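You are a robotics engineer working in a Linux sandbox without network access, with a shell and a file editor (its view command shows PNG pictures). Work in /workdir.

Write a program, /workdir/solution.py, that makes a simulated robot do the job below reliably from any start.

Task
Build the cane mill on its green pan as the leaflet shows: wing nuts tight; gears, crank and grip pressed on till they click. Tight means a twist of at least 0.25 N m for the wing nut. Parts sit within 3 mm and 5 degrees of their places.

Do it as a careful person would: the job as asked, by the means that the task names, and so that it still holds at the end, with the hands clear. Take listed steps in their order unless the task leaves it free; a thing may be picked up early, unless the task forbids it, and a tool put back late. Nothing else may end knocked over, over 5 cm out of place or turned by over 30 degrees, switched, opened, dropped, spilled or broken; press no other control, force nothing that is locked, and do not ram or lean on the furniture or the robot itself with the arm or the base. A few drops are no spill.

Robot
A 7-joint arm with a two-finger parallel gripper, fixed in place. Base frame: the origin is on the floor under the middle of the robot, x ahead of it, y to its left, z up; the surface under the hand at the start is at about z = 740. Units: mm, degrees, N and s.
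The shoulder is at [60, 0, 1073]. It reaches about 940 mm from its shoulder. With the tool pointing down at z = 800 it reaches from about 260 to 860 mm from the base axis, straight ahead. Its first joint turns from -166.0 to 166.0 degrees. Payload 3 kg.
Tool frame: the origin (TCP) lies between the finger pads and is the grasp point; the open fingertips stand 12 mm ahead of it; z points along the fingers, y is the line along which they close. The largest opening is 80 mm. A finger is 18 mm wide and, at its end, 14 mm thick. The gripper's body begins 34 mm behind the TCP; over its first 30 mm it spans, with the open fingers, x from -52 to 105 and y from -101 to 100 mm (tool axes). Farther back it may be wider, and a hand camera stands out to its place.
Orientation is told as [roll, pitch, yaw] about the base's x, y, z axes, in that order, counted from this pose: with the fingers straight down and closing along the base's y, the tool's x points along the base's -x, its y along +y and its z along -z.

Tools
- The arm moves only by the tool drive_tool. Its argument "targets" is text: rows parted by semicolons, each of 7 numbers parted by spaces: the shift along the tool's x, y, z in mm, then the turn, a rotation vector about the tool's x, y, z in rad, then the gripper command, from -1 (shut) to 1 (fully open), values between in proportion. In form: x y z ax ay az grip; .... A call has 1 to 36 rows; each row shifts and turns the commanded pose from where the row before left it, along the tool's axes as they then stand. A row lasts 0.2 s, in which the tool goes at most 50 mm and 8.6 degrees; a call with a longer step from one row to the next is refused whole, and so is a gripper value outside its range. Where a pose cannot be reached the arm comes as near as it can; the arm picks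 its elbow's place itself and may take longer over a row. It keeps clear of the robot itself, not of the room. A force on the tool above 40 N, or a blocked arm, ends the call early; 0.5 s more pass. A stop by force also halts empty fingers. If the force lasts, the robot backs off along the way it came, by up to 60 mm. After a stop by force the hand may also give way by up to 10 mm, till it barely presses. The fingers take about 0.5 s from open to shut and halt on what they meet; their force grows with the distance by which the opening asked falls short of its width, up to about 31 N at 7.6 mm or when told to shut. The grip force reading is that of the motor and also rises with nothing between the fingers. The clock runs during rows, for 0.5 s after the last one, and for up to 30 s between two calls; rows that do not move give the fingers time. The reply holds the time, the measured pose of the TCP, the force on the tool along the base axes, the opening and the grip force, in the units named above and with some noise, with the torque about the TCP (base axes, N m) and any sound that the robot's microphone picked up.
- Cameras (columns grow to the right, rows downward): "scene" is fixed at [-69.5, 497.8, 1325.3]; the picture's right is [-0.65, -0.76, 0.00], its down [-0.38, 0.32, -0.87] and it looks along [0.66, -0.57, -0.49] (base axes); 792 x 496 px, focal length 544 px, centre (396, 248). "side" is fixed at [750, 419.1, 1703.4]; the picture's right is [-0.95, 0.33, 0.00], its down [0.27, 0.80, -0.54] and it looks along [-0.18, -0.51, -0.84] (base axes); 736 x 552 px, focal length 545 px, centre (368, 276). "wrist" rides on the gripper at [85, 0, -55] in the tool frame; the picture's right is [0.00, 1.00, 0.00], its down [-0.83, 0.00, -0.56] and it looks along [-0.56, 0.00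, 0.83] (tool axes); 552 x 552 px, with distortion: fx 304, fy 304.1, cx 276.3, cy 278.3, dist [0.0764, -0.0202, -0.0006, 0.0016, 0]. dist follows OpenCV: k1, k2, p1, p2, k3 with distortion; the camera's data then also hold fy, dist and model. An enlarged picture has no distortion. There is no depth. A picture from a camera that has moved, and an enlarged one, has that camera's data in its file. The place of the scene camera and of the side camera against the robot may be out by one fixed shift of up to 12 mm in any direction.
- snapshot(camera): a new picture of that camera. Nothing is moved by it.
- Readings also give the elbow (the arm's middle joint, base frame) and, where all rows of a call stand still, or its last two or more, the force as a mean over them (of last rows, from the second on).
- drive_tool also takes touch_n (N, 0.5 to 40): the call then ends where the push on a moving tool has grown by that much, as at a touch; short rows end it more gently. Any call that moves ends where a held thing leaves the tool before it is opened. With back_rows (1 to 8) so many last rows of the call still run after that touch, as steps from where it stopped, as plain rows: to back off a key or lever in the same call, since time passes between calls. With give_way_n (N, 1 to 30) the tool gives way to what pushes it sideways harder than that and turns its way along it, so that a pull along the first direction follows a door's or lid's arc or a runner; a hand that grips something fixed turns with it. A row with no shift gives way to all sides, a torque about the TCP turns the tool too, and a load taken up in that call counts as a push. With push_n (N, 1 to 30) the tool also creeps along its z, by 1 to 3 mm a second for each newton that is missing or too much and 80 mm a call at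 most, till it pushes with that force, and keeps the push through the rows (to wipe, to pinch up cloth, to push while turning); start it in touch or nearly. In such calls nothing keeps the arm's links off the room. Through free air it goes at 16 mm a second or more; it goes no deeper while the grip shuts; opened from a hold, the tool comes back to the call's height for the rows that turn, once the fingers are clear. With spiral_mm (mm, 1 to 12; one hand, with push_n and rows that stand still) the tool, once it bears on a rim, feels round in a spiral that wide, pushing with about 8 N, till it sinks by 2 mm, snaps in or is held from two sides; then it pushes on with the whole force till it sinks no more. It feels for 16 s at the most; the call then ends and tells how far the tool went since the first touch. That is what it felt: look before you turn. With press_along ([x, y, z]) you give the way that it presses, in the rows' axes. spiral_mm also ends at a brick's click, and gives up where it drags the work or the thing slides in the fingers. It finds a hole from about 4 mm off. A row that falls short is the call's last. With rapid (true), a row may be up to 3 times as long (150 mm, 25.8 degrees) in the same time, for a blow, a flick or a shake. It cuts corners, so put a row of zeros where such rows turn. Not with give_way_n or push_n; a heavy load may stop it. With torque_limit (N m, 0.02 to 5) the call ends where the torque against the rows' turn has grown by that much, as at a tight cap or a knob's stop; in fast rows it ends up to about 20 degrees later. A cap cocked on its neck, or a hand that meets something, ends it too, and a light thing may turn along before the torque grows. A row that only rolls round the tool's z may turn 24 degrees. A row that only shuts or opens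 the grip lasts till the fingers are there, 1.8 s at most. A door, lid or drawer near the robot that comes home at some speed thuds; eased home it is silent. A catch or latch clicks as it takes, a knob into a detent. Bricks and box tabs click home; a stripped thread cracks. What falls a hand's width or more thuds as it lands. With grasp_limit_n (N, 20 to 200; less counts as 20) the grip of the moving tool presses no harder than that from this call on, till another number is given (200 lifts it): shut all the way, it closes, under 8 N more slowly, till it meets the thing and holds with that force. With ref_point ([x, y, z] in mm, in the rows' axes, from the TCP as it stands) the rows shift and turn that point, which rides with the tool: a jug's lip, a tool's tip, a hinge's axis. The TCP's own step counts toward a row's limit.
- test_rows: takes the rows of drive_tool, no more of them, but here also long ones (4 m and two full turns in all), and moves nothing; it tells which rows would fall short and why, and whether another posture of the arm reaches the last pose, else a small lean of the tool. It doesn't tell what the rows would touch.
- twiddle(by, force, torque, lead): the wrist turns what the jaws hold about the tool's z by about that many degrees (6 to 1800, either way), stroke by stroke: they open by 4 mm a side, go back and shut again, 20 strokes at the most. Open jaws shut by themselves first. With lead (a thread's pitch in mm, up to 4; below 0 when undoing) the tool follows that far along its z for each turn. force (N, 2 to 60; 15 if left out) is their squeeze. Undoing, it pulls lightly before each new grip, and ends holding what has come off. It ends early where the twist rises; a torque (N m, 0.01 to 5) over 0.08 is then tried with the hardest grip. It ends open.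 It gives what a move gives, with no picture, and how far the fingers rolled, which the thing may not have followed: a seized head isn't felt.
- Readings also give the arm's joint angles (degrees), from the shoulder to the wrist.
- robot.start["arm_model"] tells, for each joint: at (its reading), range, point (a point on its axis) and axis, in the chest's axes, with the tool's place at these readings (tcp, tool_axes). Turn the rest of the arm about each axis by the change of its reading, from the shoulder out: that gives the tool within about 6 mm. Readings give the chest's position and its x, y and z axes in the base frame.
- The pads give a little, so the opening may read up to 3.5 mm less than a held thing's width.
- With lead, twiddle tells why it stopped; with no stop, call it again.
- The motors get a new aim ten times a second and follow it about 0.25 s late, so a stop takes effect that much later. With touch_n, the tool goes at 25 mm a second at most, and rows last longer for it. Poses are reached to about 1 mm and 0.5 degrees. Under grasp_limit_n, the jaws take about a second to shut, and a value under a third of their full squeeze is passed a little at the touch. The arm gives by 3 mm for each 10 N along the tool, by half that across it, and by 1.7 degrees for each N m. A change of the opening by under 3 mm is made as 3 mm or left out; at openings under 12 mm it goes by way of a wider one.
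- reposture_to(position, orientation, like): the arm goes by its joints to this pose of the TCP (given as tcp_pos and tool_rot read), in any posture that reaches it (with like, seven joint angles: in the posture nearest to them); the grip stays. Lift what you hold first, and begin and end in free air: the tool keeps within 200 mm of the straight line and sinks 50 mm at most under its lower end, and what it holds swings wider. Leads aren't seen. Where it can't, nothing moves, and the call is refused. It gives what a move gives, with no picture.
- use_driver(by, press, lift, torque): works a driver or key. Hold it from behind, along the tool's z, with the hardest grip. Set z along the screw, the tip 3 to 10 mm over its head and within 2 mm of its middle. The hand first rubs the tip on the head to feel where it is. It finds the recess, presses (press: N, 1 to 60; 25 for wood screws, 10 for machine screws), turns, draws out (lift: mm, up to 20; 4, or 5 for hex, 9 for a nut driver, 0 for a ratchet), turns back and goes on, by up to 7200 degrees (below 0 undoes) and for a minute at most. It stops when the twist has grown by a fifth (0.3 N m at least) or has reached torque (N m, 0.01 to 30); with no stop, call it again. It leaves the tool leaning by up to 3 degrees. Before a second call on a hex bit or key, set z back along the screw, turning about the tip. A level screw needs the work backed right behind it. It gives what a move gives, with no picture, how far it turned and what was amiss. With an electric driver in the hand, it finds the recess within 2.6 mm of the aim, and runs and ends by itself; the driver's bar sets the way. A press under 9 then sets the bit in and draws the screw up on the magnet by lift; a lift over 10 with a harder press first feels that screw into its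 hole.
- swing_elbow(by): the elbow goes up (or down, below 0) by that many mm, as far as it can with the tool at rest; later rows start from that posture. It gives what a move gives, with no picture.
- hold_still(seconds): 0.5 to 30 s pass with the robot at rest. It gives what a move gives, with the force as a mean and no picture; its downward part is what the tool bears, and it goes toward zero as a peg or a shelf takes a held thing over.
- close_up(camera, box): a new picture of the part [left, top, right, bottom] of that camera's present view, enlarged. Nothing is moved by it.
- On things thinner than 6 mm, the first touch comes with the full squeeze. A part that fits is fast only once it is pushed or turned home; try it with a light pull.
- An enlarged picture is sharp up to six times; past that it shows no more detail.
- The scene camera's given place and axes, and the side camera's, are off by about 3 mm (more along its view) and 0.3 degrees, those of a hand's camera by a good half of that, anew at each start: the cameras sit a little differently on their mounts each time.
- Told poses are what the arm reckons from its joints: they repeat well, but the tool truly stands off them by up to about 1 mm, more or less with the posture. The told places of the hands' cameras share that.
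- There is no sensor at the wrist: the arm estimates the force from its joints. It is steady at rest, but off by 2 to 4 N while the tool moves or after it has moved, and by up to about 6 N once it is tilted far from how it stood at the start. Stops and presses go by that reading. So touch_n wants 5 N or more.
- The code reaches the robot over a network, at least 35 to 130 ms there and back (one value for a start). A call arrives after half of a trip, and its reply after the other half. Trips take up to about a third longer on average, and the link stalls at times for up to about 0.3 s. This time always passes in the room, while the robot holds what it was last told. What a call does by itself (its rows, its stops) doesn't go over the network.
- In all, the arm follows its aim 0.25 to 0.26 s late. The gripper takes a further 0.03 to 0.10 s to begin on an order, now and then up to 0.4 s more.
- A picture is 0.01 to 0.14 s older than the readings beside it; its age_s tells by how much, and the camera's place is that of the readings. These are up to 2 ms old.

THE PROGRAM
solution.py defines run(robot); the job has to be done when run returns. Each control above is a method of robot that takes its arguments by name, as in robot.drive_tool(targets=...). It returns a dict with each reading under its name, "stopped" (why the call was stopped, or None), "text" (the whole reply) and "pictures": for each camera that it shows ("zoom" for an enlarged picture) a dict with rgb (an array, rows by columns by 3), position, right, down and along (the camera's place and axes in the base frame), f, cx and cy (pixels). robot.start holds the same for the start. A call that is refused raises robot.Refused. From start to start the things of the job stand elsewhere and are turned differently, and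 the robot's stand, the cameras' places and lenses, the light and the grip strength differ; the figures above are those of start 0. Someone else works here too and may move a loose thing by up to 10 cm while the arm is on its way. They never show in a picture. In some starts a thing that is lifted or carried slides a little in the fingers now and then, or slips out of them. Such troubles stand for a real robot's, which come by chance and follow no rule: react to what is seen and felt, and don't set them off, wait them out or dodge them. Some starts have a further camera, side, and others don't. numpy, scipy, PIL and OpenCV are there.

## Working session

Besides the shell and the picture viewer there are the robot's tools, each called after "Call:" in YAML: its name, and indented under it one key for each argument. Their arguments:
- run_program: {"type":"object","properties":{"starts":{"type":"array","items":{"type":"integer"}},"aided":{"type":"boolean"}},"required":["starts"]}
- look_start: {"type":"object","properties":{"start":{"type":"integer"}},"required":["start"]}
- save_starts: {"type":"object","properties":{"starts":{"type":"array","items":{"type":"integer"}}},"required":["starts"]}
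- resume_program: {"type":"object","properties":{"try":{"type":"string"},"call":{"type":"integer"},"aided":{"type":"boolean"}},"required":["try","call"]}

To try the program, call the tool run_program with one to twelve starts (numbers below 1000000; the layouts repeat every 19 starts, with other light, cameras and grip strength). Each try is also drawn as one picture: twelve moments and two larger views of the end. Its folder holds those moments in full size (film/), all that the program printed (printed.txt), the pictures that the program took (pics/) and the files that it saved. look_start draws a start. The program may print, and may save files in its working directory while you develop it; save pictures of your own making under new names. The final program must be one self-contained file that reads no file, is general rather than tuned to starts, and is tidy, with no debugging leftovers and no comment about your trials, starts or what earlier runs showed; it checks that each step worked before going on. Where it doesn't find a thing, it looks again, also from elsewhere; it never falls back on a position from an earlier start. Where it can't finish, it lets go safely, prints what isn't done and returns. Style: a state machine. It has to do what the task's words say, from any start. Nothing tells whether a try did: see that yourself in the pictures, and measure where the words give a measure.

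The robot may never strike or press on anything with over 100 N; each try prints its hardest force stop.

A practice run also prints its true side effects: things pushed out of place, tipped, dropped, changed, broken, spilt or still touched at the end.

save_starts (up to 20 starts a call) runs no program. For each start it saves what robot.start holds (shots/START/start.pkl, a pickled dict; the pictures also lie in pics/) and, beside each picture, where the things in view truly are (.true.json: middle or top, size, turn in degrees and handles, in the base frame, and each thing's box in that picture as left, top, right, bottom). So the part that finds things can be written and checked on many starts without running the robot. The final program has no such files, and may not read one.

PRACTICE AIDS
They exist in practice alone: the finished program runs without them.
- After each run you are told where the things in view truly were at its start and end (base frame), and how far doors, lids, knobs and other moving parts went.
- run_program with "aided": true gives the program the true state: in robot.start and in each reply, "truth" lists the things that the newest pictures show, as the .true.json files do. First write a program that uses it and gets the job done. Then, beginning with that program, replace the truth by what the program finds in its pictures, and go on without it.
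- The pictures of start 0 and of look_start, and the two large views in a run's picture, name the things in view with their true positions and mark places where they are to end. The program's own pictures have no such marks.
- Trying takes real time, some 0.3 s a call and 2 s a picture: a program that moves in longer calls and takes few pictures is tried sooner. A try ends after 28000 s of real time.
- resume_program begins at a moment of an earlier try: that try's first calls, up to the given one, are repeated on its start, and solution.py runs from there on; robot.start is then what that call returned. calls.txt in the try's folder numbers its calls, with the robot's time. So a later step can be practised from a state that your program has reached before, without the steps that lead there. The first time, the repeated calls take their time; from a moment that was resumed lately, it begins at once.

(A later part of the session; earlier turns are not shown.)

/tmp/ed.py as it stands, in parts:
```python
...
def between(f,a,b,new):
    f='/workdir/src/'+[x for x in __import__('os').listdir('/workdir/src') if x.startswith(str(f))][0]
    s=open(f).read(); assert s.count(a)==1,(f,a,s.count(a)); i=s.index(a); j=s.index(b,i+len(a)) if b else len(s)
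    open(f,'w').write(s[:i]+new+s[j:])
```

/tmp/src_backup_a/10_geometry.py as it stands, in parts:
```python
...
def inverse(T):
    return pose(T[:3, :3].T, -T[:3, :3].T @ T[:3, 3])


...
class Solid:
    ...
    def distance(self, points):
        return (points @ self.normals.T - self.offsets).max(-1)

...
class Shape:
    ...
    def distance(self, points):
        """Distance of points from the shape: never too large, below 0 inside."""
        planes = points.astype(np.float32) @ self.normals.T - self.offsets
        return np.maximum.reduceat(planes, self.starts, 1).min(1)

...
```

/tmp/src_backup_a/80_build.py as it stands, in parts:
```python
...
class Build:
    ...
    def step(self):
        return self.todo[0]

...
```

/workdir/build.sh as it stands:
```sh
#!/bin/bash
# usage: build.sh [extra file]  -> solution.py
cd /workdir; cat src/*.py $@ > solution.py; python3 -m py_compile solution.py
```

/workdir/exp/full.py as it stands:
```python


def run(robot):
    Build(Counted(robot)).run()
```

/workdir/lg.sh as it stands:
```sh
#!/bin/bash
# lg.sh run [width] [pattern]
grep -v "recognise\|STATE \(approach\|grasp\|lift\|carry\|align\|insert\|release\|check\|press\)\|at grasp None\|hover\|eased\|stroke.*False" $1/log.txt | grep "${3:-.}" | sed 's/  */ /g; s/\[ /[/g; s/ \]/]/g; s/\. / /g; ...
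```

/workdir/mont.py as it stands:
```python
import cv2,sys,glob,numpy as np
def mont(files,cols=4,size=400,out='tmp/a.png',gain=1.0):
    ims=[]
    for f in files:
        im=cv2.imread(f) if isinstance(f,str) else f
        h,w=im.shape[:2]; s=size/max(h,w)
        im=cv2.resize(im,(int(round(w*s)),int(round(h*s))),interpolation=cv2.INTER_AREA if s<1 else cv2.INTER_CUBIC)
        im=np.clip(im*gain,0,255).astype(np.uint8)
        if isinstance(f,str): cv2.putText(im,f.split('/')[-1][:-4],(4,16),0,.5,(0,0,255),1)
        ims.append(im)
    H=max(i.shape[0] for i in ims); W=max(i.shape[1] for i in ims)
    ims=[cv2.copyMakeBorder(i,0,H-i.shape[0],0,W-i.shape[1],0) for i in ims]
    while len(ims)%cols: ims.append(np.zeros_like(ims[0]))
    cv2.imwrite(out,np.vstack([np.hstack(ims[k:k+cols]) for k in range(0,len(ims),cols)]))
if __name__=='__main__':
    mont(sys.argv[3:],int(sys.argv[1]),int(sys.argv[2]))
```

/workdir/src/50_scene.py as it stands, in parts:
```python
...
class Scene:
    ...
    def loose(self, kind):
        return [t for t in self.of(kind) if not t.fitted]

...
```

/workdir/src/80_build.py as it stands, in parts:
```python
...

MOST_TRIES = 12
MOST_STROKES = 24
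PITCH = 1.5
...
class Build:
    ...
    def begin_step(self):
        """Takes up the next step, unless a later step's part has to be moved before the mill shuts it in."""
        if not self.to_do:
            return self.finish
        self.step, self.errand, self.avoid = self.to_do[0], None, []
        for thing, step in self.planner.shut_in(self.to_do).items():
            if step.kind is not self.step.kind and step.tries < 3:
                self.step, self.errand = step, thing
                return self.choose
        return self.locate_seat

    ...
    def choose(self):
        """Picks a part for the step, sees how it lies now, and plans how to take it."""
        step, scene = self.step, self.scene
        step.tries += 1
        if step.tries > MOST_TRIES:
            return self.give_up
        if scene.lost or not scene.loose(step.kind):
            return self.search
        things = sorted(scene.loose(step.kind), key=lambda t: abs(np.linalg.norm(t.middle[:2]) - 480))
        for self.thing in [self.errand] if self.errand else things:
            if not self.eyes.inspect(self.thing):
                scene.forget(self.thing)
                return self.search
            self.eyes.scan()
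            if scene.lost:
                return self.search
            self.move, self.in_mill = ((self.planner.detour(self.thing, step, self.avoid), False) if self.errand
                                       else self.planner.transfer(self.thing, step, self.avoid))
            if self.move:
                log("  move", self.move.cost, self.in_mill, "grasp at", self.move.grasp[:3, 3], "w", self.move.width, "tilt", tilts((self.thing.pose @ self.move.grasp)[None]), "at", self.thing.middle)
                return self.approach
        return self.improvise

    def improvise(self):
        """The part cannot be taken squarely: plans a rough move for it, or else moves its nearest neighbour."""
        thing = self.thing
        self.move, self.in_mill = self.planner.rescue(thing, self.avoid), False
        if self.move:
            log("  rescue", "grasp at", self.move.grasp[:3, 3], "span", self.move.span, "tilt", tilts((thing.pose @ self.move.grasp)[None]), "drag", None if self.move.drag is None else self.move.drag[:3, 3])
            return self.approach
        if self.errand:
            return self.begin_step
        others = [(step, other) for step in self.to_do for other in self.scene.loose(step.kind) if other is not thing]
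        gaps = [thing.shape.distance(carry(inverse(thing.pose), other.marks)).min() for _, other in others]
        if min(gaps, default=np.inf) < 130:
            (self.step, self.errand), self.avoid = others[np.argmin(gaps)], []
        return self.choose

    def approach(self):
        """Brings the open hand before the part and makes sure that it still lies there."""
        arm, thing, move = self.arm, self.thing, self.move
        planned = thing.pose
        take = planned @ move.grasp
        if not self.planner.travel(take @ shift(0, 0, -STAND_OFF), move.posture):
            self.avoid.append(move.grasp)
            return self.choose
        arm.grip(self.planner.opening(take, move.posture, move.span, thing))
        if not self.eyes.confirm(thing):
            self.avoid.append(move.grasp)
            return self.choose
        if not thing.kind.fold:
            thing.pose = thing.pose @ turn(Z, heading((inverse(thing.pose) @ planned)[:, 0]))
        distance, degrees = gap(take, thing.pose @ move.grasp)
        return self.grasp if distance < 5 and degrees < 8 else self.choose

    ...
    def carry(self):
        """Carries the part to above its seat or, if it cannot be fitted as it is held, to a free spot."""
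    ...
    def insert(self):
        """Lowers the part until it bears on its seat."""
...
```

Call:
look_start:
  start: 11

```text
clock: 0.0
tcp_pos: [468.3, -226.9, 1148.2]
tool_rot: [0.0, 0.0, 0.1]
contact_force: [0.0, 0.0, 0.0]
ft_torque: [0.0, 0.0, 0.0]
grip_width: 80.0
grip_force: 0.0
joint angles: [-0.2, -18.6, -25.7, 125.0, -8.4, 72.0, -22.2]
elbow: [28.8, -36.0, 1396.1]
chest position: [0.1, -0.0, 1072.9]
chest axes: [[1.0, 0.0, 0.0], [0.0, 1.0, 0.0], [0.0, 0.0, 1.0]]
pictures: runs/023_start11/pics/000_scene.png, runs/023_start11/pics/000_wrist.png, runs/023_start11/pics/000_side.png
```

```bash
cd /workdir && python3 mont.py 2 700 runs/023_start11/pics/000_scene.png runs/023_start11/pics/000_side.png
```

```text
(no output)
```

View /workdir/tmp/a.png

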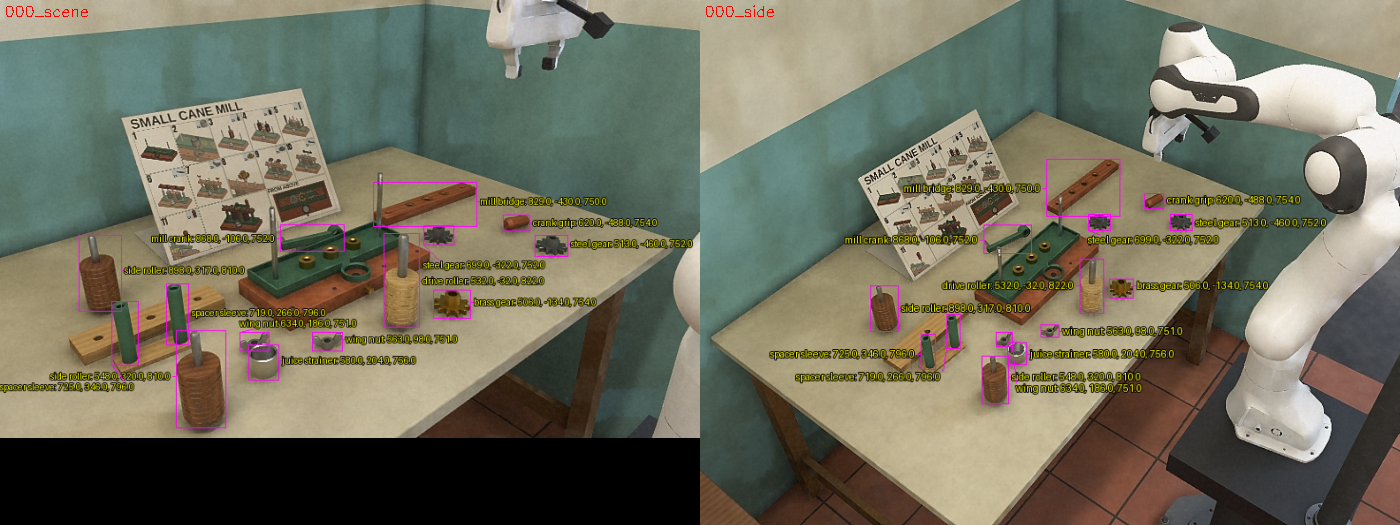

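```bash
cd /workdir && cat > /tmp/e1.py <<'E'
import sys; sys.path.insert(0,'/tmp'); from ed import *
sub(80,"MOST_TRIES = 12\n","MOST_TRIES = 18\nERRAND_TRIES = 6\n")
sub(80,"step.tries < 3:","step.tries < ERRAND_TRIES:")
sub(80,'''        if step.tries > MOST_TRIES:
            return self.give_up
''','''        if step.tries > (ERRAND_TRIES if self.errand else MOST_TRIES):
            return self.begin_step if self.errand else self.give_up
''')
between(80,"        if self.errand:\n            return self.begin_step\n        others","    def approach(",'''        others = [(step, other) for step in self.to_do for other in self.scene.loose(step.kind)
                  if other is not thing and step.tries < ERRAND_TRIES]
        gaps = [thing.shape.distance(carry(inverse(thing.pose), other.marks)).min() + 30 * step.tries for step, other in others]
        if min(gaps, default=np.inf) < 160:
            (self.step, self.errand), self.avoid = others[np.argmin(gaps)], []
            return self.choose
        self.avoid = []
        return self.begin_step

''')
E
python3 /tmp/e1.py; sed -n '/def improvise/,/def approach/p' src/80_build.py; ./build.sh exp/devlog.py exp/full.py
```

```text
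    def improvise(self):
        """The part cannot be taken squarely: plans a rough move for it, or else moves its nearest neighbour."""
        thing = self.thing
        self.move, self.in_mill = self.planner.rescue(thing, self.avoid), False
        if self.move:
            log("  rescue", "grasp at", self.move.grasp[:3, 3], "span", self.move.span, "tilt", tilts((thing.pose @ self.move.grasp)[None]), "drag", None if self.move.drag is None else self.move.drag[:3, 3])
            return self.approach
        others = [(step, other) for step in self.to_do for other in self.scene.loose(step.kind)
                  if other is not thing and step.tries < ERRAND_TRIES]
        gaps = [thing.shape.distance(carry(inverse(thing.pose), other.marks)).min() + 30 * step.tries for step, other in others]
        if min(gaps, default=np.inf) < 160:
            (self.step, self.errand), self.avoid = others[np.argmin(gaps)], []
            return self.choose
        self.avoid = []
        return self.begin_step

    def approach(self):
```

Call:
run_program:
  starts: [11,0,1,2]
  aided: true

```text
start 11: the program ran to its end; ended at 1123 s after 744 calls; force stops 0; side effects: none; picture: runs/024_start11/film.png
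truly, at the start (base frame, mm): side roller middle [548.0, 320.0, 810.0], turned 111.0 degrees; side roller middle [898.0, 317.0, 810.0], turned -171.0 degrees; drive roller middle [532.0, -32.0, 822.0], turned 85.0 degrees; spacer sleeve middle [725.0, 346.0, 796.0], turned -94.0 degrees; spacer sleeve middle [719.0, 266.0, 796.0], turned -94.0 degrees; mill bridge middle [829.0, -430.0, 750.0], turned 87.0 degrees; juice strainer middle [580.0, 204.0, 756.0], turned -6.0 degrees; wing nut middle [634.0, 186.0, 751.0], turned -97.0 degrees; wing nut middle [563.0, 98.0, 751.0], turned -117.0 degrees; brass gear middle [506.0, -134.0, 754.0], turned -178.0 degrees; steel gear middle [699.0, -322.0, 752.0], turned -165.0 degrees; steel gear middle [513.0, -460.0, 752.0], turned 139.0 degrees; mill crank middle [868.0, -106.0, 752.0], turned 71.0 degrees; crank grip middle [620.0, -488.0, 754.0], turned -101.0 degrees
truly, at the end (base frame, mm): side roller middle [732.0, 6.0, 852.0], turned 103.0 degrees; side roller middle [732.0, -106.0, 852.0], turned -115.0 degrees; drive roller middle [732.0, -50.0, 865.0], turned 47.0 degrees; spacer sleeve middle [732.0, -175.0, 828.0], turned 163.0 degrees; spacer sleeve middle [732.0, 75.0, 828.0], turned -58.0 degrees; mill bridge middle [732.0, -50.0, 886.0], turned 90.0 degrees; juice strainer middle [662.0, -50.0, 786.0], turned 118.0 degrees; wing nut middle [732.0, -175.0, 907.0], turned -125.0 degrees; wing nut middle [732.0, 75.0, 907.0], turned 54.0 degrees; brass gear middle [732.0, -51.0, 911.0], turned -125.0 degrees; steel gear middle [733.0, 6.0, 910.0], turned -22.0 degrees; steel gear middle [732.0, -105.0, 910.0], turned 75.0 degrees; mill crank middle [732.0, -104.0, 947.0], turned -90.0 degrees; crank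 grip middle [732.0, -161.0, 967.0], turned -111.0 degrees
Done.

start 0: the program ran to its end; ended at 1070 s after 755 calls; force stops 0; side effects: none; picture: runs/024_start0/film.png
truly, at the start (base frame, mm): side roller middle [791.0, 204.0, 810.0], turned -142.0 degrees; side roller middle [760.0, -29.0, 810.0], turned -33.0 degrees; drive roller middle [717.0, 63.0, 822.0], turned 119.0 degrees; spacer sleeve middle [606.0, 293.0, 796.0], turned -78.0 degrees; spacer sleeve middle [622.0, 215.0, 796.0], turned -78.0 degrees; mill bridge middle [701.0, -474.0, 750.0], turned -97.0 degrees; juice strainer middle [443.0, 120.0, 756.0], turned -113.0 degrees; wing nut middle [404.0, 269.0, 751.0], turned -48.0 degrees; wing nut middle [464.0, -109.0, 751.0], turned -134.0 degrees; brass gear middle [420.0, -386.0, 754.0], turned -168.0 degrees; steel gear middle [412.0, -490.0, 752.0], turned 95.0 degrees; steel gear middle [558.0, -641.0, 752.0], turned -70.0 degrees; mill crank middle [480.0, -239.0, 752.0], turned 108.0 degrees; crank grip middle [596.0, -458.0, 754.0], turned -101.0 degrees; peg board middle [614.0, 254.0, 754.0], turned -78.0 degrees
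truly, at the end (base frame, mm): side roller middle [632.0, -156.0, 852.0], turned -157.0 degrees; side roller middle [632.0, -44.0, 852.0], turned 116.0 degrees; drive roller middle [632.0, -100.0, 865.0], turned -150.0 degrees; spacer sleeve middle [632.0, -225.0, 828.0], turned -42.0 degrees; spacer sleeve middle [632.0, 25.0, 828.0], turned -27.0 degrees; mill bridge middle [633.0, -100.0, 886.0], turned -90.0 degrees; juice strainer middle [562.0, -99.0, 786.0], turned 79.0 degrees; wing nut middle [632.0, -225.0, 907.0], turned 55.0 degrees; wing nut middle [632.0, 25.0, 907.0], turned 56.0 degrees; brass gear middle [633.0, -101.0, 911.0], turned -87.0 degrees; steel gear middle [632.0, -44.0, 910.0], turned 171.0 degrees; steel gear middle [632.0, -155.0, 910.0], turned 105.0 degrees; mill crank middle [633.0, -155.0, 947.0], turned -90.0 degrees; crank grip middle [633.0, -212.0, 966.0], turned -88.0 degrees
Done.

start 1: the program ran to its end; ended at 1066 s after 687 calls; force stops 2, the hardest at 47 N; side effects: none; picture: runs/024_start1/film.png
truly, at the start (base frame, mm): side roller middle [573.0, 569.0, 810.0], turned -25.0 degrees; side roller middle [734.0, 491.0, 810.0], turned -81.0 degrees; drive roller middle [353.0, 357.0, 822.0], turned 14.0 degrees; spacer sleeve middle [528.0, 474.0, 796.0], turned -89.0 degrees; spacer sleeve middle [529.0, 394.0, 796.0], turned -89.0 degrees; mill bridge middle [715.0, -315.0, 750.0], turned -88.0 degrees; juice strainer middle [402.0, 171.0, 756.0], turned 153.0 degrees; wing nut middle [740.0, 354.0, 751.0], turned -128.0 degrees; wing nut middle [696.0, 11.0, 751.0], turned 135.0 degrees; brass gear middle [526.0, -302.0, 754.0], turned -124.0 degrees; steel gear middle [350.0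, -222.0, 752.0], turned -138.0 degrees; steel gear middle [626.0, -466.0, 752.0], turned -117.0 degrees; mill crank middle [341.0, -75.0, 752.0], turned 57.0 degrees; crank grip middle [718.0, -88.0, 754.0], turned 96.0 degrees
truly, at the end (base frame, mm): side roller middle [582.0, 106.0, 852.0], turned 139.0 degrees; side roller middle [582.0, -6.0, 852.0], turned 35.0 degrees; drive roller middle [582.0, 50.0, 865.0], turned 110.0 degrees; spacer sleeve middle [582.0, -75.0, 828.0], turned 118.0 degrees; spacer sleeve middle [582.0, 175.0, 828.0], turned -124.0 degrees; mill bridge middle [582.0, 50.0, 886.0], turned -90.0 degrees; juice strainer middle [512.0, 50.0, 786.0], turned 128.0 degrees; wing nut middle [582.0, -75.0, 907.0], turned 55.0 degrees; wing nut middle [582.0, 175.0, 907.0], turned 54.0 degrees; brass gear middle [582.0, 50.0, 911.0], turned 164.0 degrees; steel gear middle [582.0, 106.0, 911.0], turned -43.0 degrees; steel gear middle [582.0, -6.0, 910.0], turned 13.0 degrees; mill crank middle [584.0, -4.0, 947.0], turned -89.0 degrees; crank grip middle [585.0, -61.0, 967.0], turned -4.0 degrees
Done.

start 2: the program ran to its end; ended at 953 s after 657 calls; force stops 0; side effects: none; picture: runs/024_start2/film.png
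truly, at the start (base frame, mm): side roller middle [575.0, 561.0, 810.0], turned -66.0 degrees; side roller middle [757.0, 240.0, 767.0], turned -93.0 degrees; drive roller middle [796.0, 302.0, 822.0], turned 164.0 degrees; spacer sleeve middle [562.0, 425.0, 796.0], turned -90.0 degrees; spacer sleeve middle [562.0, 345.0, 796.0], turned -90.0 degrees; mill bridge middle [651.0, -479.0, 750.0], turned 62.0 degrees; juice strainer middle [448.0, 428.0, 756.0], turned 46.0 degrees; wing nut middle [691.0, 129.0, 751.0], turned 3.0 degrees; wing nut middle [730.0, 78.0, 751.0], turned -133.0 degrees; brass gear middle [447.0, -222.0, 754.0], turned 90.0 degrees; steel gear middle [356.0, -414.0, 752.0], turned 147.0 degrees; steel gear middle [386.0, -35.0, 752.0], turned -129.0 degrees; mill crank middle [707.0, -61.0, 752.0], turned 68.0 degrees; crank grip middle [636.0, -192.0, 754.0], turned -106.0 degrees
truly, at the end (base frame, mm): side roller middle [582.0, -56.0, 852.0], turned 17.0 degrees; side roller middle [582.0, 56.0, 852.0], turned -111.0 degrees; drive roller middle [582.0, 0.0, 865.0], turned -32.0 degrees; spacer sleeve middle [582.0, -125.0, 828.0], turned -108.0 degrees; spacer sleeve middle [582.0, 126.0, 828.0], turned -59.0 degrees; mill bridge middle [582.0, 0.0, 886.0], turned -90.0 degrees; juice strainer middle [511.0, 0.0, 786.0], turned -16.0 degrees; wing nut middle [582.0, 125.0, 907.0], turned 62.0 degrees; wing nut middle [582.0, -125.0, 907.0], turned -126.0 degrees; brass gear middle [582.0, -1.0, 911.0], turned 172.0 degrees; steel gear middle [582.0, 55.0, 910.0], turned -90.0 degrees; steel gear middle [581.0, -56.0, 910.0], turned 173.0 degrees; mill crank middle [582.0, -54.0, 947.0], turned -91.0 degrees; crank grip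 middle [581.0, -111.0, 967.0], turned 49.0 degrees
Done.
```

```bash
cd /workdir && P="LOST\|REFUSED\|no clear\|free_part\|spiral\|search\|tamp\|missing\|rescue\|left\|set_down\|doubt\|check False\|carried False\|dragged"; for s in 11 0 1 2; do echo "== $s"; ./lg.sh runs/024_start$s 150 "$P" | tr '\n' ';' ; echo; done; grep -n -B1 -A14 "stopped.*force" runs/024_start1/replies.txt | grep "==\|stopped\|contact_force" | cut -c1-260 | head -20
```

```text
== 11
[40] doubt 2 [697.2 270.1 755];[44] missing [];[73] set_down steel gear;[86] search crank;[89] missing [];[96] rescue grasp at [47.7 3 5.8] span 34.53 tilt [4.4] drag [10.4 59.1 0];[103] dragged None [-0.8 0.8 -0.8];[112] rescue grasp at [138.9 1.1 23.4] span 61.38 tilt [33.2] drag [-56.4 -20.5 0];[119] dragged stopped in row 1: the held thing left the tool; the commanded pose is now the measured one [-1.3 1.4 6.4];[119] LOST stopped in row 1: the held thing left the tool; the commanded pose is now the measured one 0.0 [780.4 -417.9 754.4];[121] search bridge;[124] missing [];[127] rescue grasp at [-1.1 -1 21] span 72.55 tilt [30.8] drag [-46 38.6 0];[134] dragged None [1.3 2.2 2.1];[155] set_down crank;[186] free_part strainer;[193] free_part strainer;[194] spiral stopped in row 8: it sank and bears again, or is held from two sides; the commanded pose is now the measured one;[327] left crank [629.2 -306.9 761];[328] search bridge;[328] missing [];[678] carried False True tilt [0.4] 0.0 the held thing left the tool; the commanded pose is now the measured one;[678] LOST the held thing left the tool; the commanded pose is now the measured one 0.0 [616.7 -272.9 797];[680] search crank;[683] missing [];
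== 0
[50] doubt 2 [603.7 253.3 755];[54] doubt 1 [599.8 -433.8 755];[59] missing [];[85] set_down strainer;[104] set_down strainer;[113] search strainer;[116] missing [];[130] set_down strainer;[139] search strainer;[142] doubt 5 [441.9 399.4 755.9];[157] missing [];[242] carried False True tilt [7.3] 0.0 the held thing left the tool; the commanded pose is now the measured one;[242] LOST the held thing left the tool; the commanded pose is now the measured one 0.0 [770.5 62.9 1082.7];[244] search side roller;[247] missing [];[260] REFUSED reposture_to it found no way there; nothing moved [633 -166 1136] [-18 27 0 68 4 111 -172];[380] free_part wing nut;[692] set_down crank;
== 1
[39] doubt 5 [626.5 -434.8 755];[42] doubt 5 [735.3 354 755];[46] missing [];[350] search wing nut;[354] missing [];[549] free_part steel gear;[556] free_part steel gear;[557] spiral stopped in row 8: it sank and bears again, or is held from two sides; the commanded pose is now the measured one;[559] free_part steel gear;[566] free_part steel gear;[567] spiral stopped in row 8: it sank and bears again, or is held from two sides; the commanded pose is now the measured one;[569] free_part steel gear;[572] set_down steel gear;[597] free_part steel gear;[604] free_part steel gear;[605] spiral None;[607] free_part steel gear;[614] free_part steel gear;[615] spiral stopped in row 8: it sank and bears again, or is held from two sides; the commanded pose is now the measured one;[636] REFUSED reposture_to it found no way there; nothing moved [332 -43 823] [-3 12 -3 148 -4 65 -183];[667] carried False True tilt [2.4] 27.7 the force on the tool passed its limit at 47 N (the readings are from after the stop); the commanded pose is ;
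== 2
[40] doubt 1 [685.2 -399.2 755];[43] missing [];[114] set_down side roller;[576] set_down crank;[625] set_down grip;
515:stopped in row 6: the force on the tool changed by as much as was asked; the commanded pose now lies on the row's line, as far along as the tool got
516-== 82 close_up {'camera': 'wrist', 'box': [166, 250, 390, 474]} 1 
518-== 83 drive_tool {} 1 
522-contact_force: [-0.8, -0.6, 0.6]
761:stopped in row 6: the force on the tool changed by as much as was asked; the commanded pose now lies on the row's line, as far along as the tool got
762-== 107 close_up {'camera': 'wrist', 'box': [78, 142, 471, 535]} 1 
764-== 108 drive_tool {} 1 
768-contact_force: [-2.0, -0.2, 0.0]
995:stopped in row 6: the force on the tool changed by as much as was asked; the commanded pose now lies on the row's line, as far along as the tool got
996-== 131 close_up {'camera': 'wrist', 'box': [129, 180, 420, 471]} 1 
998-== 132 drive_tool {} 1 
1002-contact_force: [-0.3, 0.6, -0.1]
1229:stopped in row 6: the force on the tool changed by as much as was asked; the commanded pose now lies on the row's line, as far along as the tool got
1230-== 155 close_up {'camera': 'wrist', 'box': [146, 208, 408, 470]} 1 
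1232-== 156 drive_tool {} 1 
1236-contact_force: [-1.1, 1.5, -1.0]
1953:stopped in row 21: the force on the tool changed by as much as was asked; the commanded pose now lies on the row's line, as far along as the tool got
1954-== 229 close_up {'camera': 'wrist', 'box': [0, 0, 552, 552]} 1 
1956-== 230 drive_tool {} 1 
1960-contact_force: [-0.9, -0.4, 0.2]
```

```bash
cd /workdir && ./lg.sh runs/024_start0 170 | awk -F'[][]' '$2>=59 && $2<=182' | cut -c1-170 | head -70
```

```text
[59] missing []
[71] calibrated [-0.5 -0.6 1 0.7 0.5 0.4] [631.4 -100.7 740.9]
[71] begin_step 
[71] locate_seat strainer
[71] choose strainer
[73] confirm strainer 0.8 0.91 [0.5 0.2 0.4] 0.07
[74] move 9.67 False grasp at [-1.1 0 13.2] w 42 tilt [22.6] at [442.6 119.9 757.4]
[77] confirm strainer 0.83 0.33 [-0.3 -0.2 -0.2] 0.69
[80] width 41.3 42 31.2 [-1.6 -1.3 1.2]
[82] held 0.84 [0.8 0.6 0.5] [0.1 1.2 0]
[85] carried True False tilt [39] 40.8 None
[85] set_down strainer
[86] held 0.72 [-1.2 -0.3 -1.2] [-0.1 0 -0.2]
[88] set down stopped in row 5: -2.28 [0.4 0.2 2.7]
[88] leave strainer
[90] choose strainer
[92] confirm strainer 0.71 0.45 [7 14.3 0.2] 4.57
[93] move 3.61 True grasp at [-2.8 0 26.1] w 42 tilt [22.5] at [424.1 118.9 762.1]
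[96] confirm strainer 0.55 0.22 [0.1 1.2 0] 0.94
[99] width 40.8 42 31.0 [0.2 -1.3 1.3]
[101] held 0.51 [-1.7 -8.2 1.2] [0.1 -1.3 0.1]
[104] carried True False tilt [36.3] 40.8 None
[104] set_down strainer
[105] held 0.5 [0 -1.1 0.3] [-0.1 1.5 -0.3]
[107] set down stopped in row 4: 6.9 [0.2 -0.8 2.5]
[107] leave strainer
[109] choose strainer
[111] confirm strainer 0.4 0.86 [22.4 14.3 0] 0.44
[113] confirm strainer 0.41 0.04 [21.6 14.1 -0.1] 6.31
[113] search strainer
[116] missing []
[116] choose strainer
[118] confirm strainer 0.64 0.92 [1.2 -0.4 -0.4] 4.38
[119] move 10.96 False grasp at [-0.8 0 13.1] w 42 tilt [15] at [477.3 422.1 756.5]
[122] confirm strainer 0.57 0.06 [-0.4 0.2 -0.5] 2.44
[125] width 41.3 42 30.9 [-1.1 -0.8 2.2]
[127] held 0.67 [0 -0.2 1] [0 -1 0]
[130] carried True False tilt [44.1] 41.3 None
[130] set_down strainer
[131] held 0.58 [-0.3 -0.9 -0.8] [-0.1 -0.4 -0.1]
[133] set down stopped in row 6: -0.55 [-0.3 -0.9 1.8]
[133] leave strainer
[135] choose strainer
[137] confirm strainer 0.45 0.67 [-10.6 -8.8 0.2] 0.33
[139] confirm strainer 0.33 0.47 [-3.6 -10.8 0.2] 0.52
[139] search strainer
[142] doubt 5 [441.9 399.4 755.9]
[157] missing []
[157] choose strainer
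[159] confirm strainer 0.62 0.67 [0.4 0.2 -0.4] 0.51
[160] move 3.3 True grasp at [-2.8 0 26.1] w 42 tilt [22.4] at [442.4 398.3 761.5]
[163] confirm strainer 0.86 0.52 [-0.5 -0.8 0.3] 0.22
[166] width 40.8 42 31.0 [-0.5 -0.6 2.2]
[168] held 0.94 [0.3 -1 0.6] [0 0.2 0.1]
[171] carried True True tilt [67.9] 40.8 None
[172] held 0.92 [0.3 0.5 0.8] [0 0.1 -0.1]
[172] mill 0.81 [0.4 -1.3 0 0]
[177] held 0.91 [0.1 -0.4 -0.1] [0 0.1 0]
[177] inserted stopped in row 6: 0.1 -0.28 0.24 [0.4 -1.4 1.2] [0 -0.1 0.1] []
[180] confirm strainer 0.91 0.0 [-0.4 0 -0.1] 0.18
[180] check True 0.43 -0.14 0.15 False
[180] begin_step strainer
[180] locate_seat drive roller
[180] choose drive roller
```

```bash
cd /workdir && ./lg.sh runs/024_start1 170 | awk -F'[][]' '$2>=505 && $2<=690' | cut -c1-170 | head -120
```

```text
[507] carried True True tilt [7.5] 25.3 None
[508] held 0.88 [0.6 -1.8 -0.2] [0 0.1 -0.1]
[508] mill 0.64 [-0.2 0 0 0]
[513] held 0.9 [0 0 0.2] [0.1 -0.1 0.2]
[513] inserted stopped in row 9: 0.18 1.28 0.25 [-2 1.4 1.6] [-0.3 -0.2 0.1] []
[514] pressed 20 None False [-4.9 -0.2 16.3] 0.58
[515] pressed 30 stopped in row 8: the force on the tool True [-1.7 0 0.2] -3.02
[519] confirm steel gear 0.42 0.0 [-1.3 0 0.8] 0.62
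[521] confirm steel gear 0.42 0.0 [-1.5 0.4 1.2] 1.26
[523] confirm steel gear 0.46 0.0 [-1.2 0.1 0.9] 1.68
[523] check True 1.12 0.94 0.32 True
[523] begin_step steel gear
[523] locate_seat steel gear
[525] confirm brass gear 0.41 0.0 [-0.9 -0.4 0.5] 0.82
[527] confirm brass gear 0.46 0.0 [-1.5 0.2 -0.3] 1.23
[529] confirm side roller 0.72 0.0 [-0.1 -0.4 0.1] 0.37
[529] shaft [0 -0.8]
[529] choose steel gear
[531] confirm steel gear 0.83 0.99 [0.3 -0.4 0.2] 0.16
[532] move 0.0 True grasp at [0 0 23] w 26 tilt [0] at [628.4 -466.3 753.2]
[535] confirm steel gear 0.83 0.88 [-0.8 -0.2 0] 0.65
[538] width 25.1 26 39.6 [-0.3 0.6 0.5]
[540] held 0.84 [1 -0.9 -0.2] [0.3 -0.2 -8.4]
[543] carried True True tilt [0.6] 24.0 None
[544] held 0.89 [0.3 -1 0] [0 0 -0.8]
[544] mill 0.8 [0.1 0.7 0 0]
[549] held 0.91 [-0.1 0 0.3] [1 -2 -0.3]
[549] inserted stopped in row 8: 0.96 9.55 2.55 [-1 -0.4 -1.7] [0 -0.1 0.1] []
[549] free_part steel gear
[551] held 0.9 [0.2 0.3 -0.3] [0.1 -0.1 0.1]
[551] mill 0.79 [0 0.4 0 0]
[556] held 0.89 [0 0.1 0.5] [2.2 -4.5 -0.7]
[556] inserted stopped in row 9: 1.4 9.03 5.05 [-2.1 -1.3 -2.6] [-0.1 -0.3 0.1] []
[556] free_part steel gear
[557] spiral stopped in row 8: it sank and bears again, or is held from two sides; the commanded pose is now the measured one
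[559] held 0.9 [0.1 0.3 -0.1] [0.1 -0.3 -0.1]
[559] inserted stopped in row 3: 3.01 7.52 6.1 [-2.7 -2.4 -0.6] [-0.1 -0.2 0] []
[559] free_part steel gear
[561] held 0.9 [-0.1 -0.1 0.3] [-0.1 0.1 0]
[561] mill 0.79 [0 0.2 0 0]
[566] held 0.9 [-0.1 0 -0.3] [0.1 -0.3 0.1]
[566] inserted stopped in row 7: 0.81 10.65 0.57 [5 0.4 -3.3] [-0.2 -0.1 0.1] []
[566] free_part steel gear
[567] spiral stopped in row 8: it sank and bears again, or is held from two sides; the commanded pose is now the measured one
[569] held 0.9 [0.1 -0.1 -0.2] [0.2 -0.6 0.1]
[569] inserted stopped in row 3: 2.6 8.39 3.98 [-2.5 -0.2 1.2] [-0.3 -0.2 0] []
[569] free_part steel gear
[572] carried True False tilt [8.9] 23.8 None
[572] set_down steel gear
[573] held 0.85 [1.9 0.2 0.1] [0 0.1 0]
[575] set down stopped in row 5: 0.21 [-0.9 0.4 -2.3]
[575] leave steel gear
[577] choose steel gear
[579] confirm steel gear 0.85 1.0 [0.1 0.3 0.3] 0.31
[580] move 0.0 True grasp at [0 0 23] w 26 tilt [0.1] at [451.2 -260.2 753.3]
[583] confirm steel gear 0.84 0.91 [0.6 -0.6 0] 0.21
[586] width 25.3 26 39.5 [-0.8 -0.9 -0.2]
[588] held 0.88 [1.3 -0.2 0] [0.1 0 0.2]
[591] carried True True tilt [0.4] 25.3 None
[592] held 0.88 [1.9 -0.8 -0.1] [-0.1 0 0.1]
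[592] mill 0.78 [0.1 -0.2 0 0.1]
[597] held 0.9 [0.1 -0.3 0.1] [-3.9 -2.9 13.7]
[597] inserted stopped in row 9: 1.43 7.67 4.61 [0.5 1.1 -1.1] [-0.2 -0.1 0.1] []
[597] free_part steel gear
[599] held 0.88 [-0.1 0 0] [0.4 0.2 -0.1]
[599] mill 0.77 [-0.2 -0.2 0 0]
[604] held 0.9 [0.5 0.6 -0.1] [-3.2 -1.5 1.1]
[604] inserted stopped in row 9: 1.4 9.22 3.74 [-1.4 -1.3 -2.5] [-0.1 -0.2 0.1] []
[604] free_part steel gear
[605] spiral None
[607] held 0.86 [-0.2 -0.6 0] [-0.1 -0.1 -0.5]
[607] inserted stopped in row 3: 1.43 6.24 4.6 [-1.3 0 -1.3] [-0.1 0 -0.2] []
[607] free_part steel gear
[609] held 0.87 [0.1 0 0.1] [0 0 0.2]
[609] mill 0.73 [0 0.1 0 0.1]
[614] held 0.89 [0 0.4 0.1] [-0.1 0.1 0.5]
[614] inserted stopped in row 7: 0.85 9.98 0.49 [-1.5 -1.1 0.3] [-0.1 -0.3 0.1] []
[614] free_part steel gear
[615] spiral stopped in row 8: it sank and bears again, or is held from two sides; the commanded pose is now the measured one
[617] held 0.83 [-0.1 -0.2 0] [-1 -0.4 -0.4]
[617] inserted None 1.38 1.1 1.77 [-3.5 0.4 6.7] [-0.4 -0.1 -0.1] []
[618] pressed 20 None True [-6 1.3 17.3] 0.1
[622] confirm steel gear 0.87 0.0 [1.2 0.6 0] 3.13
[622] check True 1.4 0.01 0.07 True
[622] begin_step steel gear
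[622] locate_seat crank
[624] confirm drive roller 0.82 0.0 [0.3 -0.7 0] 0.66
[624] shaft [0.1 0.4]
[624] choose crank
[626] confirm crank 0.82 0.93 [-1.7 -2.2 -0.1] 0.06
[627] move 6.45 True grasp at [0 2.1 27.1] w 30 tilt [45] at [341.1 -77 753.1]
[630] confirm crank 0.84 0.93 [0.6 1.6 -0.9] 0.87
[633] width 29.5 30 40.0 [0.8 0.8 -1.5]
[635] held 0.92 [0.1 0 0.1] [-0.1 -0.3 0.1]
[636] REFUSED reposture_to it found no way there; nothing moved [332 -43 823] [-3 12 -3 148 -4 65 -183]
[640] carried True True tilt [45.1] 29.5 None
[641] held 0.92 [0.2 -1 0.3] [0.1 0.1 -0.4]
[641] mill 0.0 [0 0 0 0]
[646] held 0.91 [-0.1 0.2 -0.2] [-0.2 0.1 0]
[646] inserted stopped in row 8: 0.27 1.32 0.34 [-0.9 0.5 -1.7] [-0.2 0.2 0.1] []
[647] pressed 20 None False [-1.3 -0.2 18.1] 1.01
[648] pressed 30 None True [-2.6 -1.7 27.4] -0.78
[652] confirm crank 0.89 0.87 [1.2 0.3 -0.1] 0.56
[652] check True 0.82 0.11 0.27 True
[652] begin_step crank
[652] locate_seat grip
[654] confirm crank 0.84 0.0 [0.4 -0.3 -0.2] 0.71
[654] shaft [0.2 3.1]
[654] choose grip
[656] confirm grip 0.92 1.0 [-0.3 -0.3 0.2] 0.1
[657] move 4.64 True grasp at [-2.1 0 51.1] w 29.5 tilt [42.9] at [718.6 -88.1 754.7]
[660] confirm grip 0.93 1.0 [-0.2 0.2 0.2] 0.07
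[663] width 27.7 29.5 39.2 [-1.1 0.9 -1.4]
[665] held 0.88 [0.7 0.4 0.4] [-0.6 -0.3 -0.8]
[667] carried False True tilt [2.4] 27.7 the force on the tool passed its limit at 47 N (the readings are from after the stop); the commanded pose is now the measured one
[668] held 0.9 [1.6 -0.8 -0.6] [-0.4 -0.6 0.2]
[673] carried True True tilt [44] 27.5 None
[674] held 0.89 [1.4 -1.1 0.1] [0.1 0.6 -0.1]
[674] mill 0.73 [-0.4 0.7 0 0.1]
[679] held 0.89 [-0.2 -0.4 0] [-0.1 -0.4 -0.2]
```

```bash
cd /workdir && cat /tmp/v.py; python3 /tmp/v.py 24:0 300 73 92 96 101 111 118 137 159; cp tmp/a.png tmp/b.png; python3 /tmp/v.py 24:1 400 519 525 527 544 549 556; grep "recognise strainer" runs/024_start0/log.txt
```

```text
import sys; sys.path.insert(0,'/workdir')
from dev import *
run=glob.glob('runs/%03d_*%s'%(int(sys.argv[1].split(':')[0]),(sys.argv[1].split(':')+[''])[1]))[0]
size=int(sys.argv[2]); calls=[int(c) for c in sys.argv[3:]]
ims=[]
for c in calls:
    im=pic(run,c).rgb[:,:,::-1].copy(); cv2.putText(im,str(c),(5,30),0,1,(0,0,255),2); ims.append(im)
mont(ims,min(len(ims),1900//size),size)
[36 32s]   recognise strainer 0.7 0.33 [443. 120. 761.] 1.0
[43 39s]   recognise strainer 0.52 0.24 [447. 134. 761.] 1.0
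[50 47s]   recognise strainer 1.16 0.81 [443. 120. 756.] 1.0
[116 152s]   recognise strainer 1.01 0.64 [476. 422. 757.] 1.0
[142 186s]   recognise strainer 0.69 0.35 [446. 403. 762.] 1.0
[145 189s]   recognise strainer 0.7 0.36 [446. 401. 762.] 1.0
[152 198s]   recognise strainer 0.39 0.11 [450. 409. 762.] 1.0
[157 205s]   recognise strainer 1.0 0.67 [442. 398. 762.] 1.0Traceback (most recent call last):
  File "/tmp/v.py", line 7, in <module>
    im=pic(run,c).rgb[:,:,::-1].copy(); cv2.putText(im,str(c),(5,30),0,1,(0,0,255),2); ims.append(im)
       ~~~^^^^^^^
  File "/workdir/dev.py", line 58, in pic
    return load(files[calls.index(call)],corr)
                      ~~~~~~~~~~~^^^^^^
ValueError: 519 is not in list
```

View /workdir/tmp/b.png

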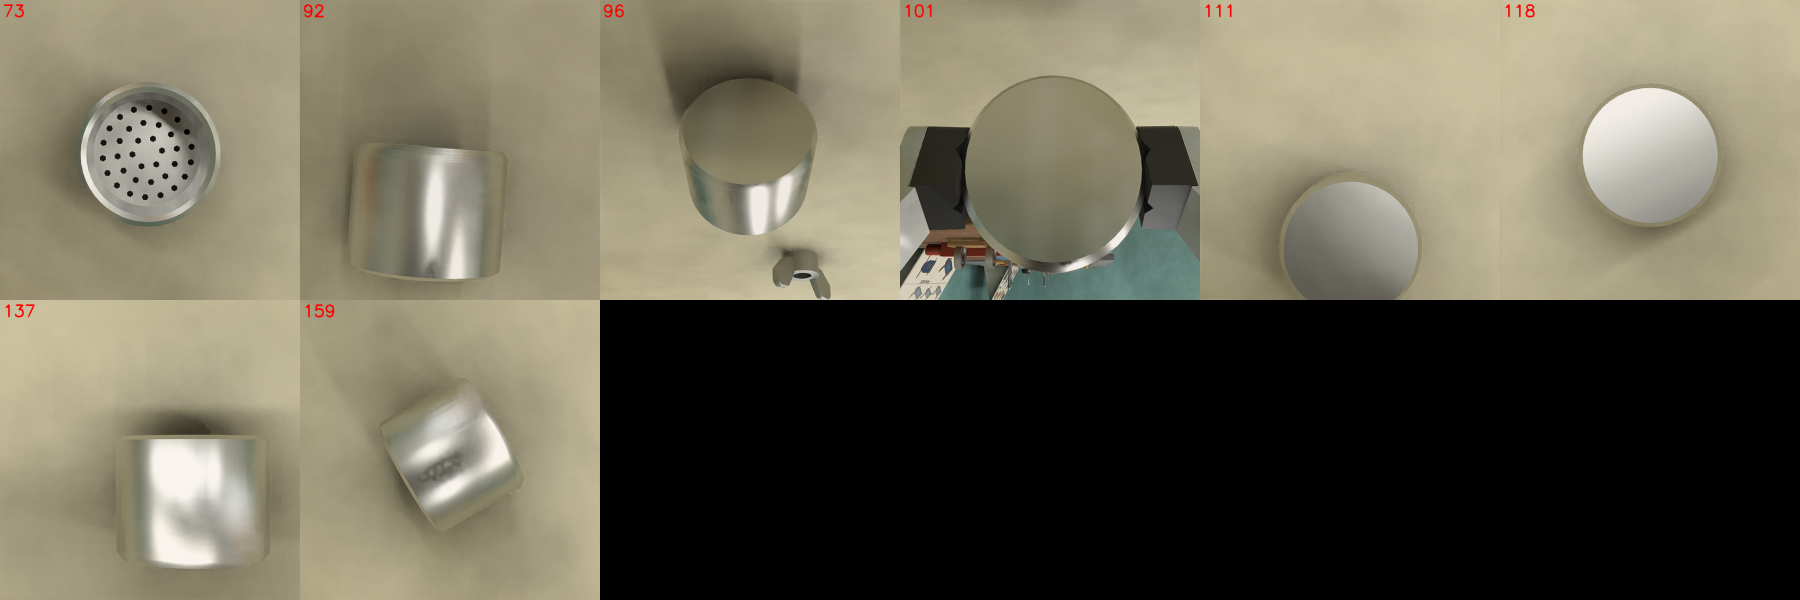

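View /workdir/tmp/a.png

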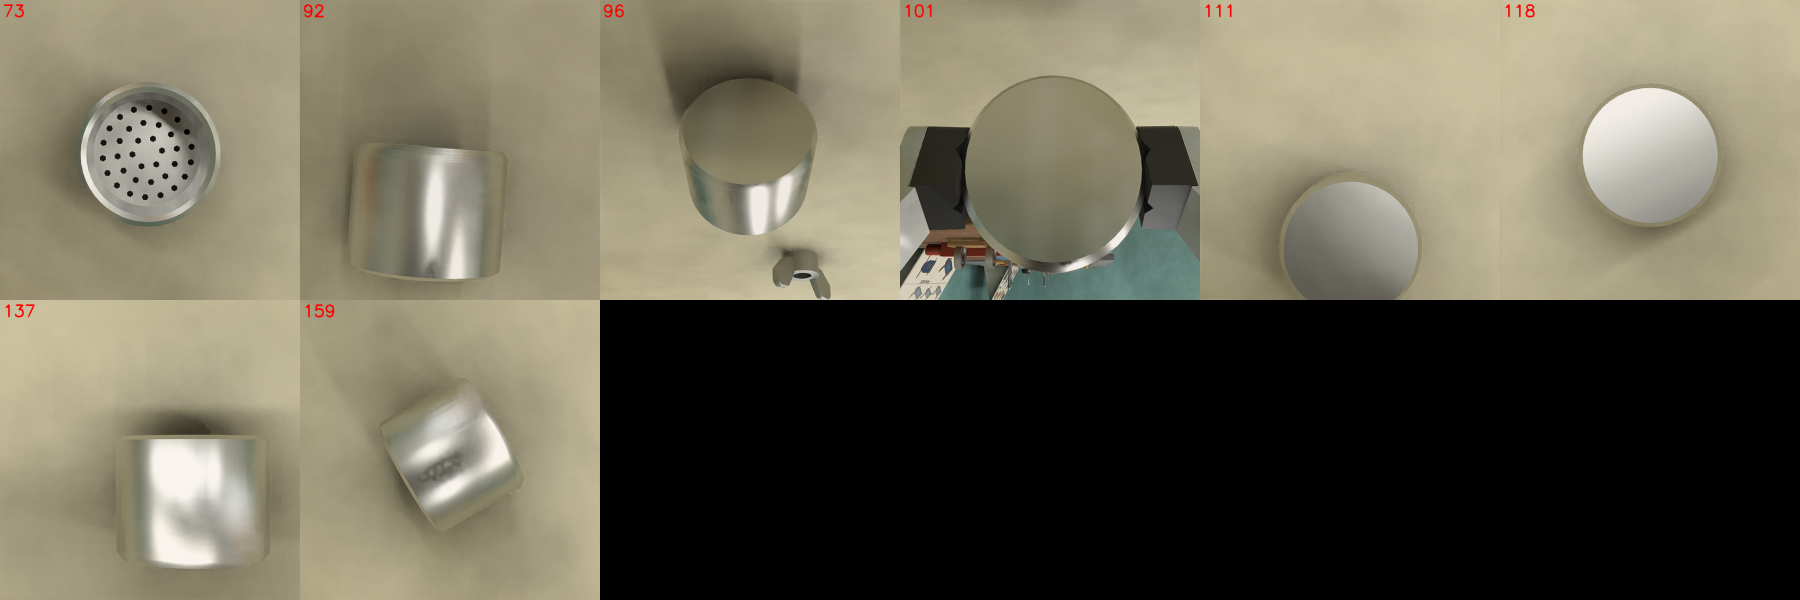

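```bash
cd /workdir && sed -i "s#^run=.*#run=glob.glob('runs/%03d_*start%s'%(int(sys.argv[1].split(':')[0]),(sys.argv[1].split(':')+['*'])[1]))[0]#" /tmp/v.py && python3 /tmp/v.py 24:1 380 519 525 527 544 549; sed -n '/^== 515/,/^== 517/p;/^== 666/,/^== 668/p' runs/024_start1/replies.txt | grep -v "chest\|elbow" | cut -c1-330
```

```text
== 515 drive_tool {'push_n': 30, 'press_along': [-0.13052619222005157, -0.0034607884084707913, 0.991438821152433]} 8 
 clock: 788.0
tcp_pos: [583.2, 108.7, 920.3]
tool_rot: [0.3, 7.4, 74.0]
contact_force: [-1.7, 0.0, 0.2]
mean force: [-9.98, -2.28, 25.94]
ft_torque: [-0.23, -0.05, 0.06]
grip_width: 25.1
grip_force: 40.3
joint angles: [14.7, 11.7, -1.6, 126.8, -8.4, 45.7, -54.7]
joints allow a turn about the tool's z of: [180.0, -160.0]
heard: snap
stops so far: 1, the hardest at 40 N
stopped in row 8: the force on the tool passed its limit at 40 N (the readings are from after the stop); the commanded pose is now the measured one
== 516 drive_tool {} 4 
 clock: 789.4
tcp_pos: [584.1, 109.0, 927.5]
tool_rot: [0.0, 7.3, 74.1]
contact_force: [-4.9, -2.3, -3.4]
ft_torque: [-0.01, -0.05, -0.07]
grip_width: 23.5
grip_force: 39.5
joint angles: [14.7, 10.9, -1.5, 126.7, -8.4, 46.2, -54.8]
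joints allow a turn about the tool's z of: [180.0, -160.0]
heard: pop
stops so far: 1, the hardest at 40 N
== 517 drive_tool {} 1 
== 666 reposture_to {'position': [720.7, -110.2, 863.2], 'orientation': [0.0, 43.0, -84.3], 'like': [-22.522643267765574, 47.52123361460576, 4.25442947241316, 80.58995089443977, 36.35423551173798, 76.07330007380304, 48.438830066492315]} 1 
 clock: 1033.9
tcp_pos: [720.3, -110.6, 863.4]
tool_rot: [0.1, 43.0, -84.3]
contact_force: [-1.6, 0.2, -1.4]
ft_torque: [-0.17, 0.15, -0.32]
grip_width: 27.7
grip_force: 39.8
joint angles: [-22.2, 47.4, 3.8, 80.7, 36.7, 76.1, 48.3]
stops so far: 1, the hardest at 40 N
== 667 reposture_to {'position': [614.578554709755, -219.36517591048306, 863.2], 'orientation': [0.7831104027346929, -44.66040074118554, 172.04769982101874], 'like': [-16.979681918423953, 53.12549362734687, -2.310022317811939, 67.66787792328796, -6.931383430338186, 103.05390912533517, -190.33042040837643]} 1 
 clock: 1037.5
tcp_pos: [676.8, -138.6, 851.4]
tool_rot: [0.0, 2.4, 38.2]
contact_force: [3.8, -1.9, -0.3]
ft_torque: [0.02, 0.22, -0.14]
grip_width: 27.7
grip_force: 39.9
joint angles: [-5.4, 32.1, -7.4, 107.4, 3.1, 42.3, -52.3]
stops so far: 2, the hardest at 47 N
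stopped: the force on the tool passed its limit at 47 N (the readings are from after the stop); the commanded pose is now the measured one
== 668 close_up {'camera': 'wrist', 'box': [141, 190, 416, 465]} 1 
```

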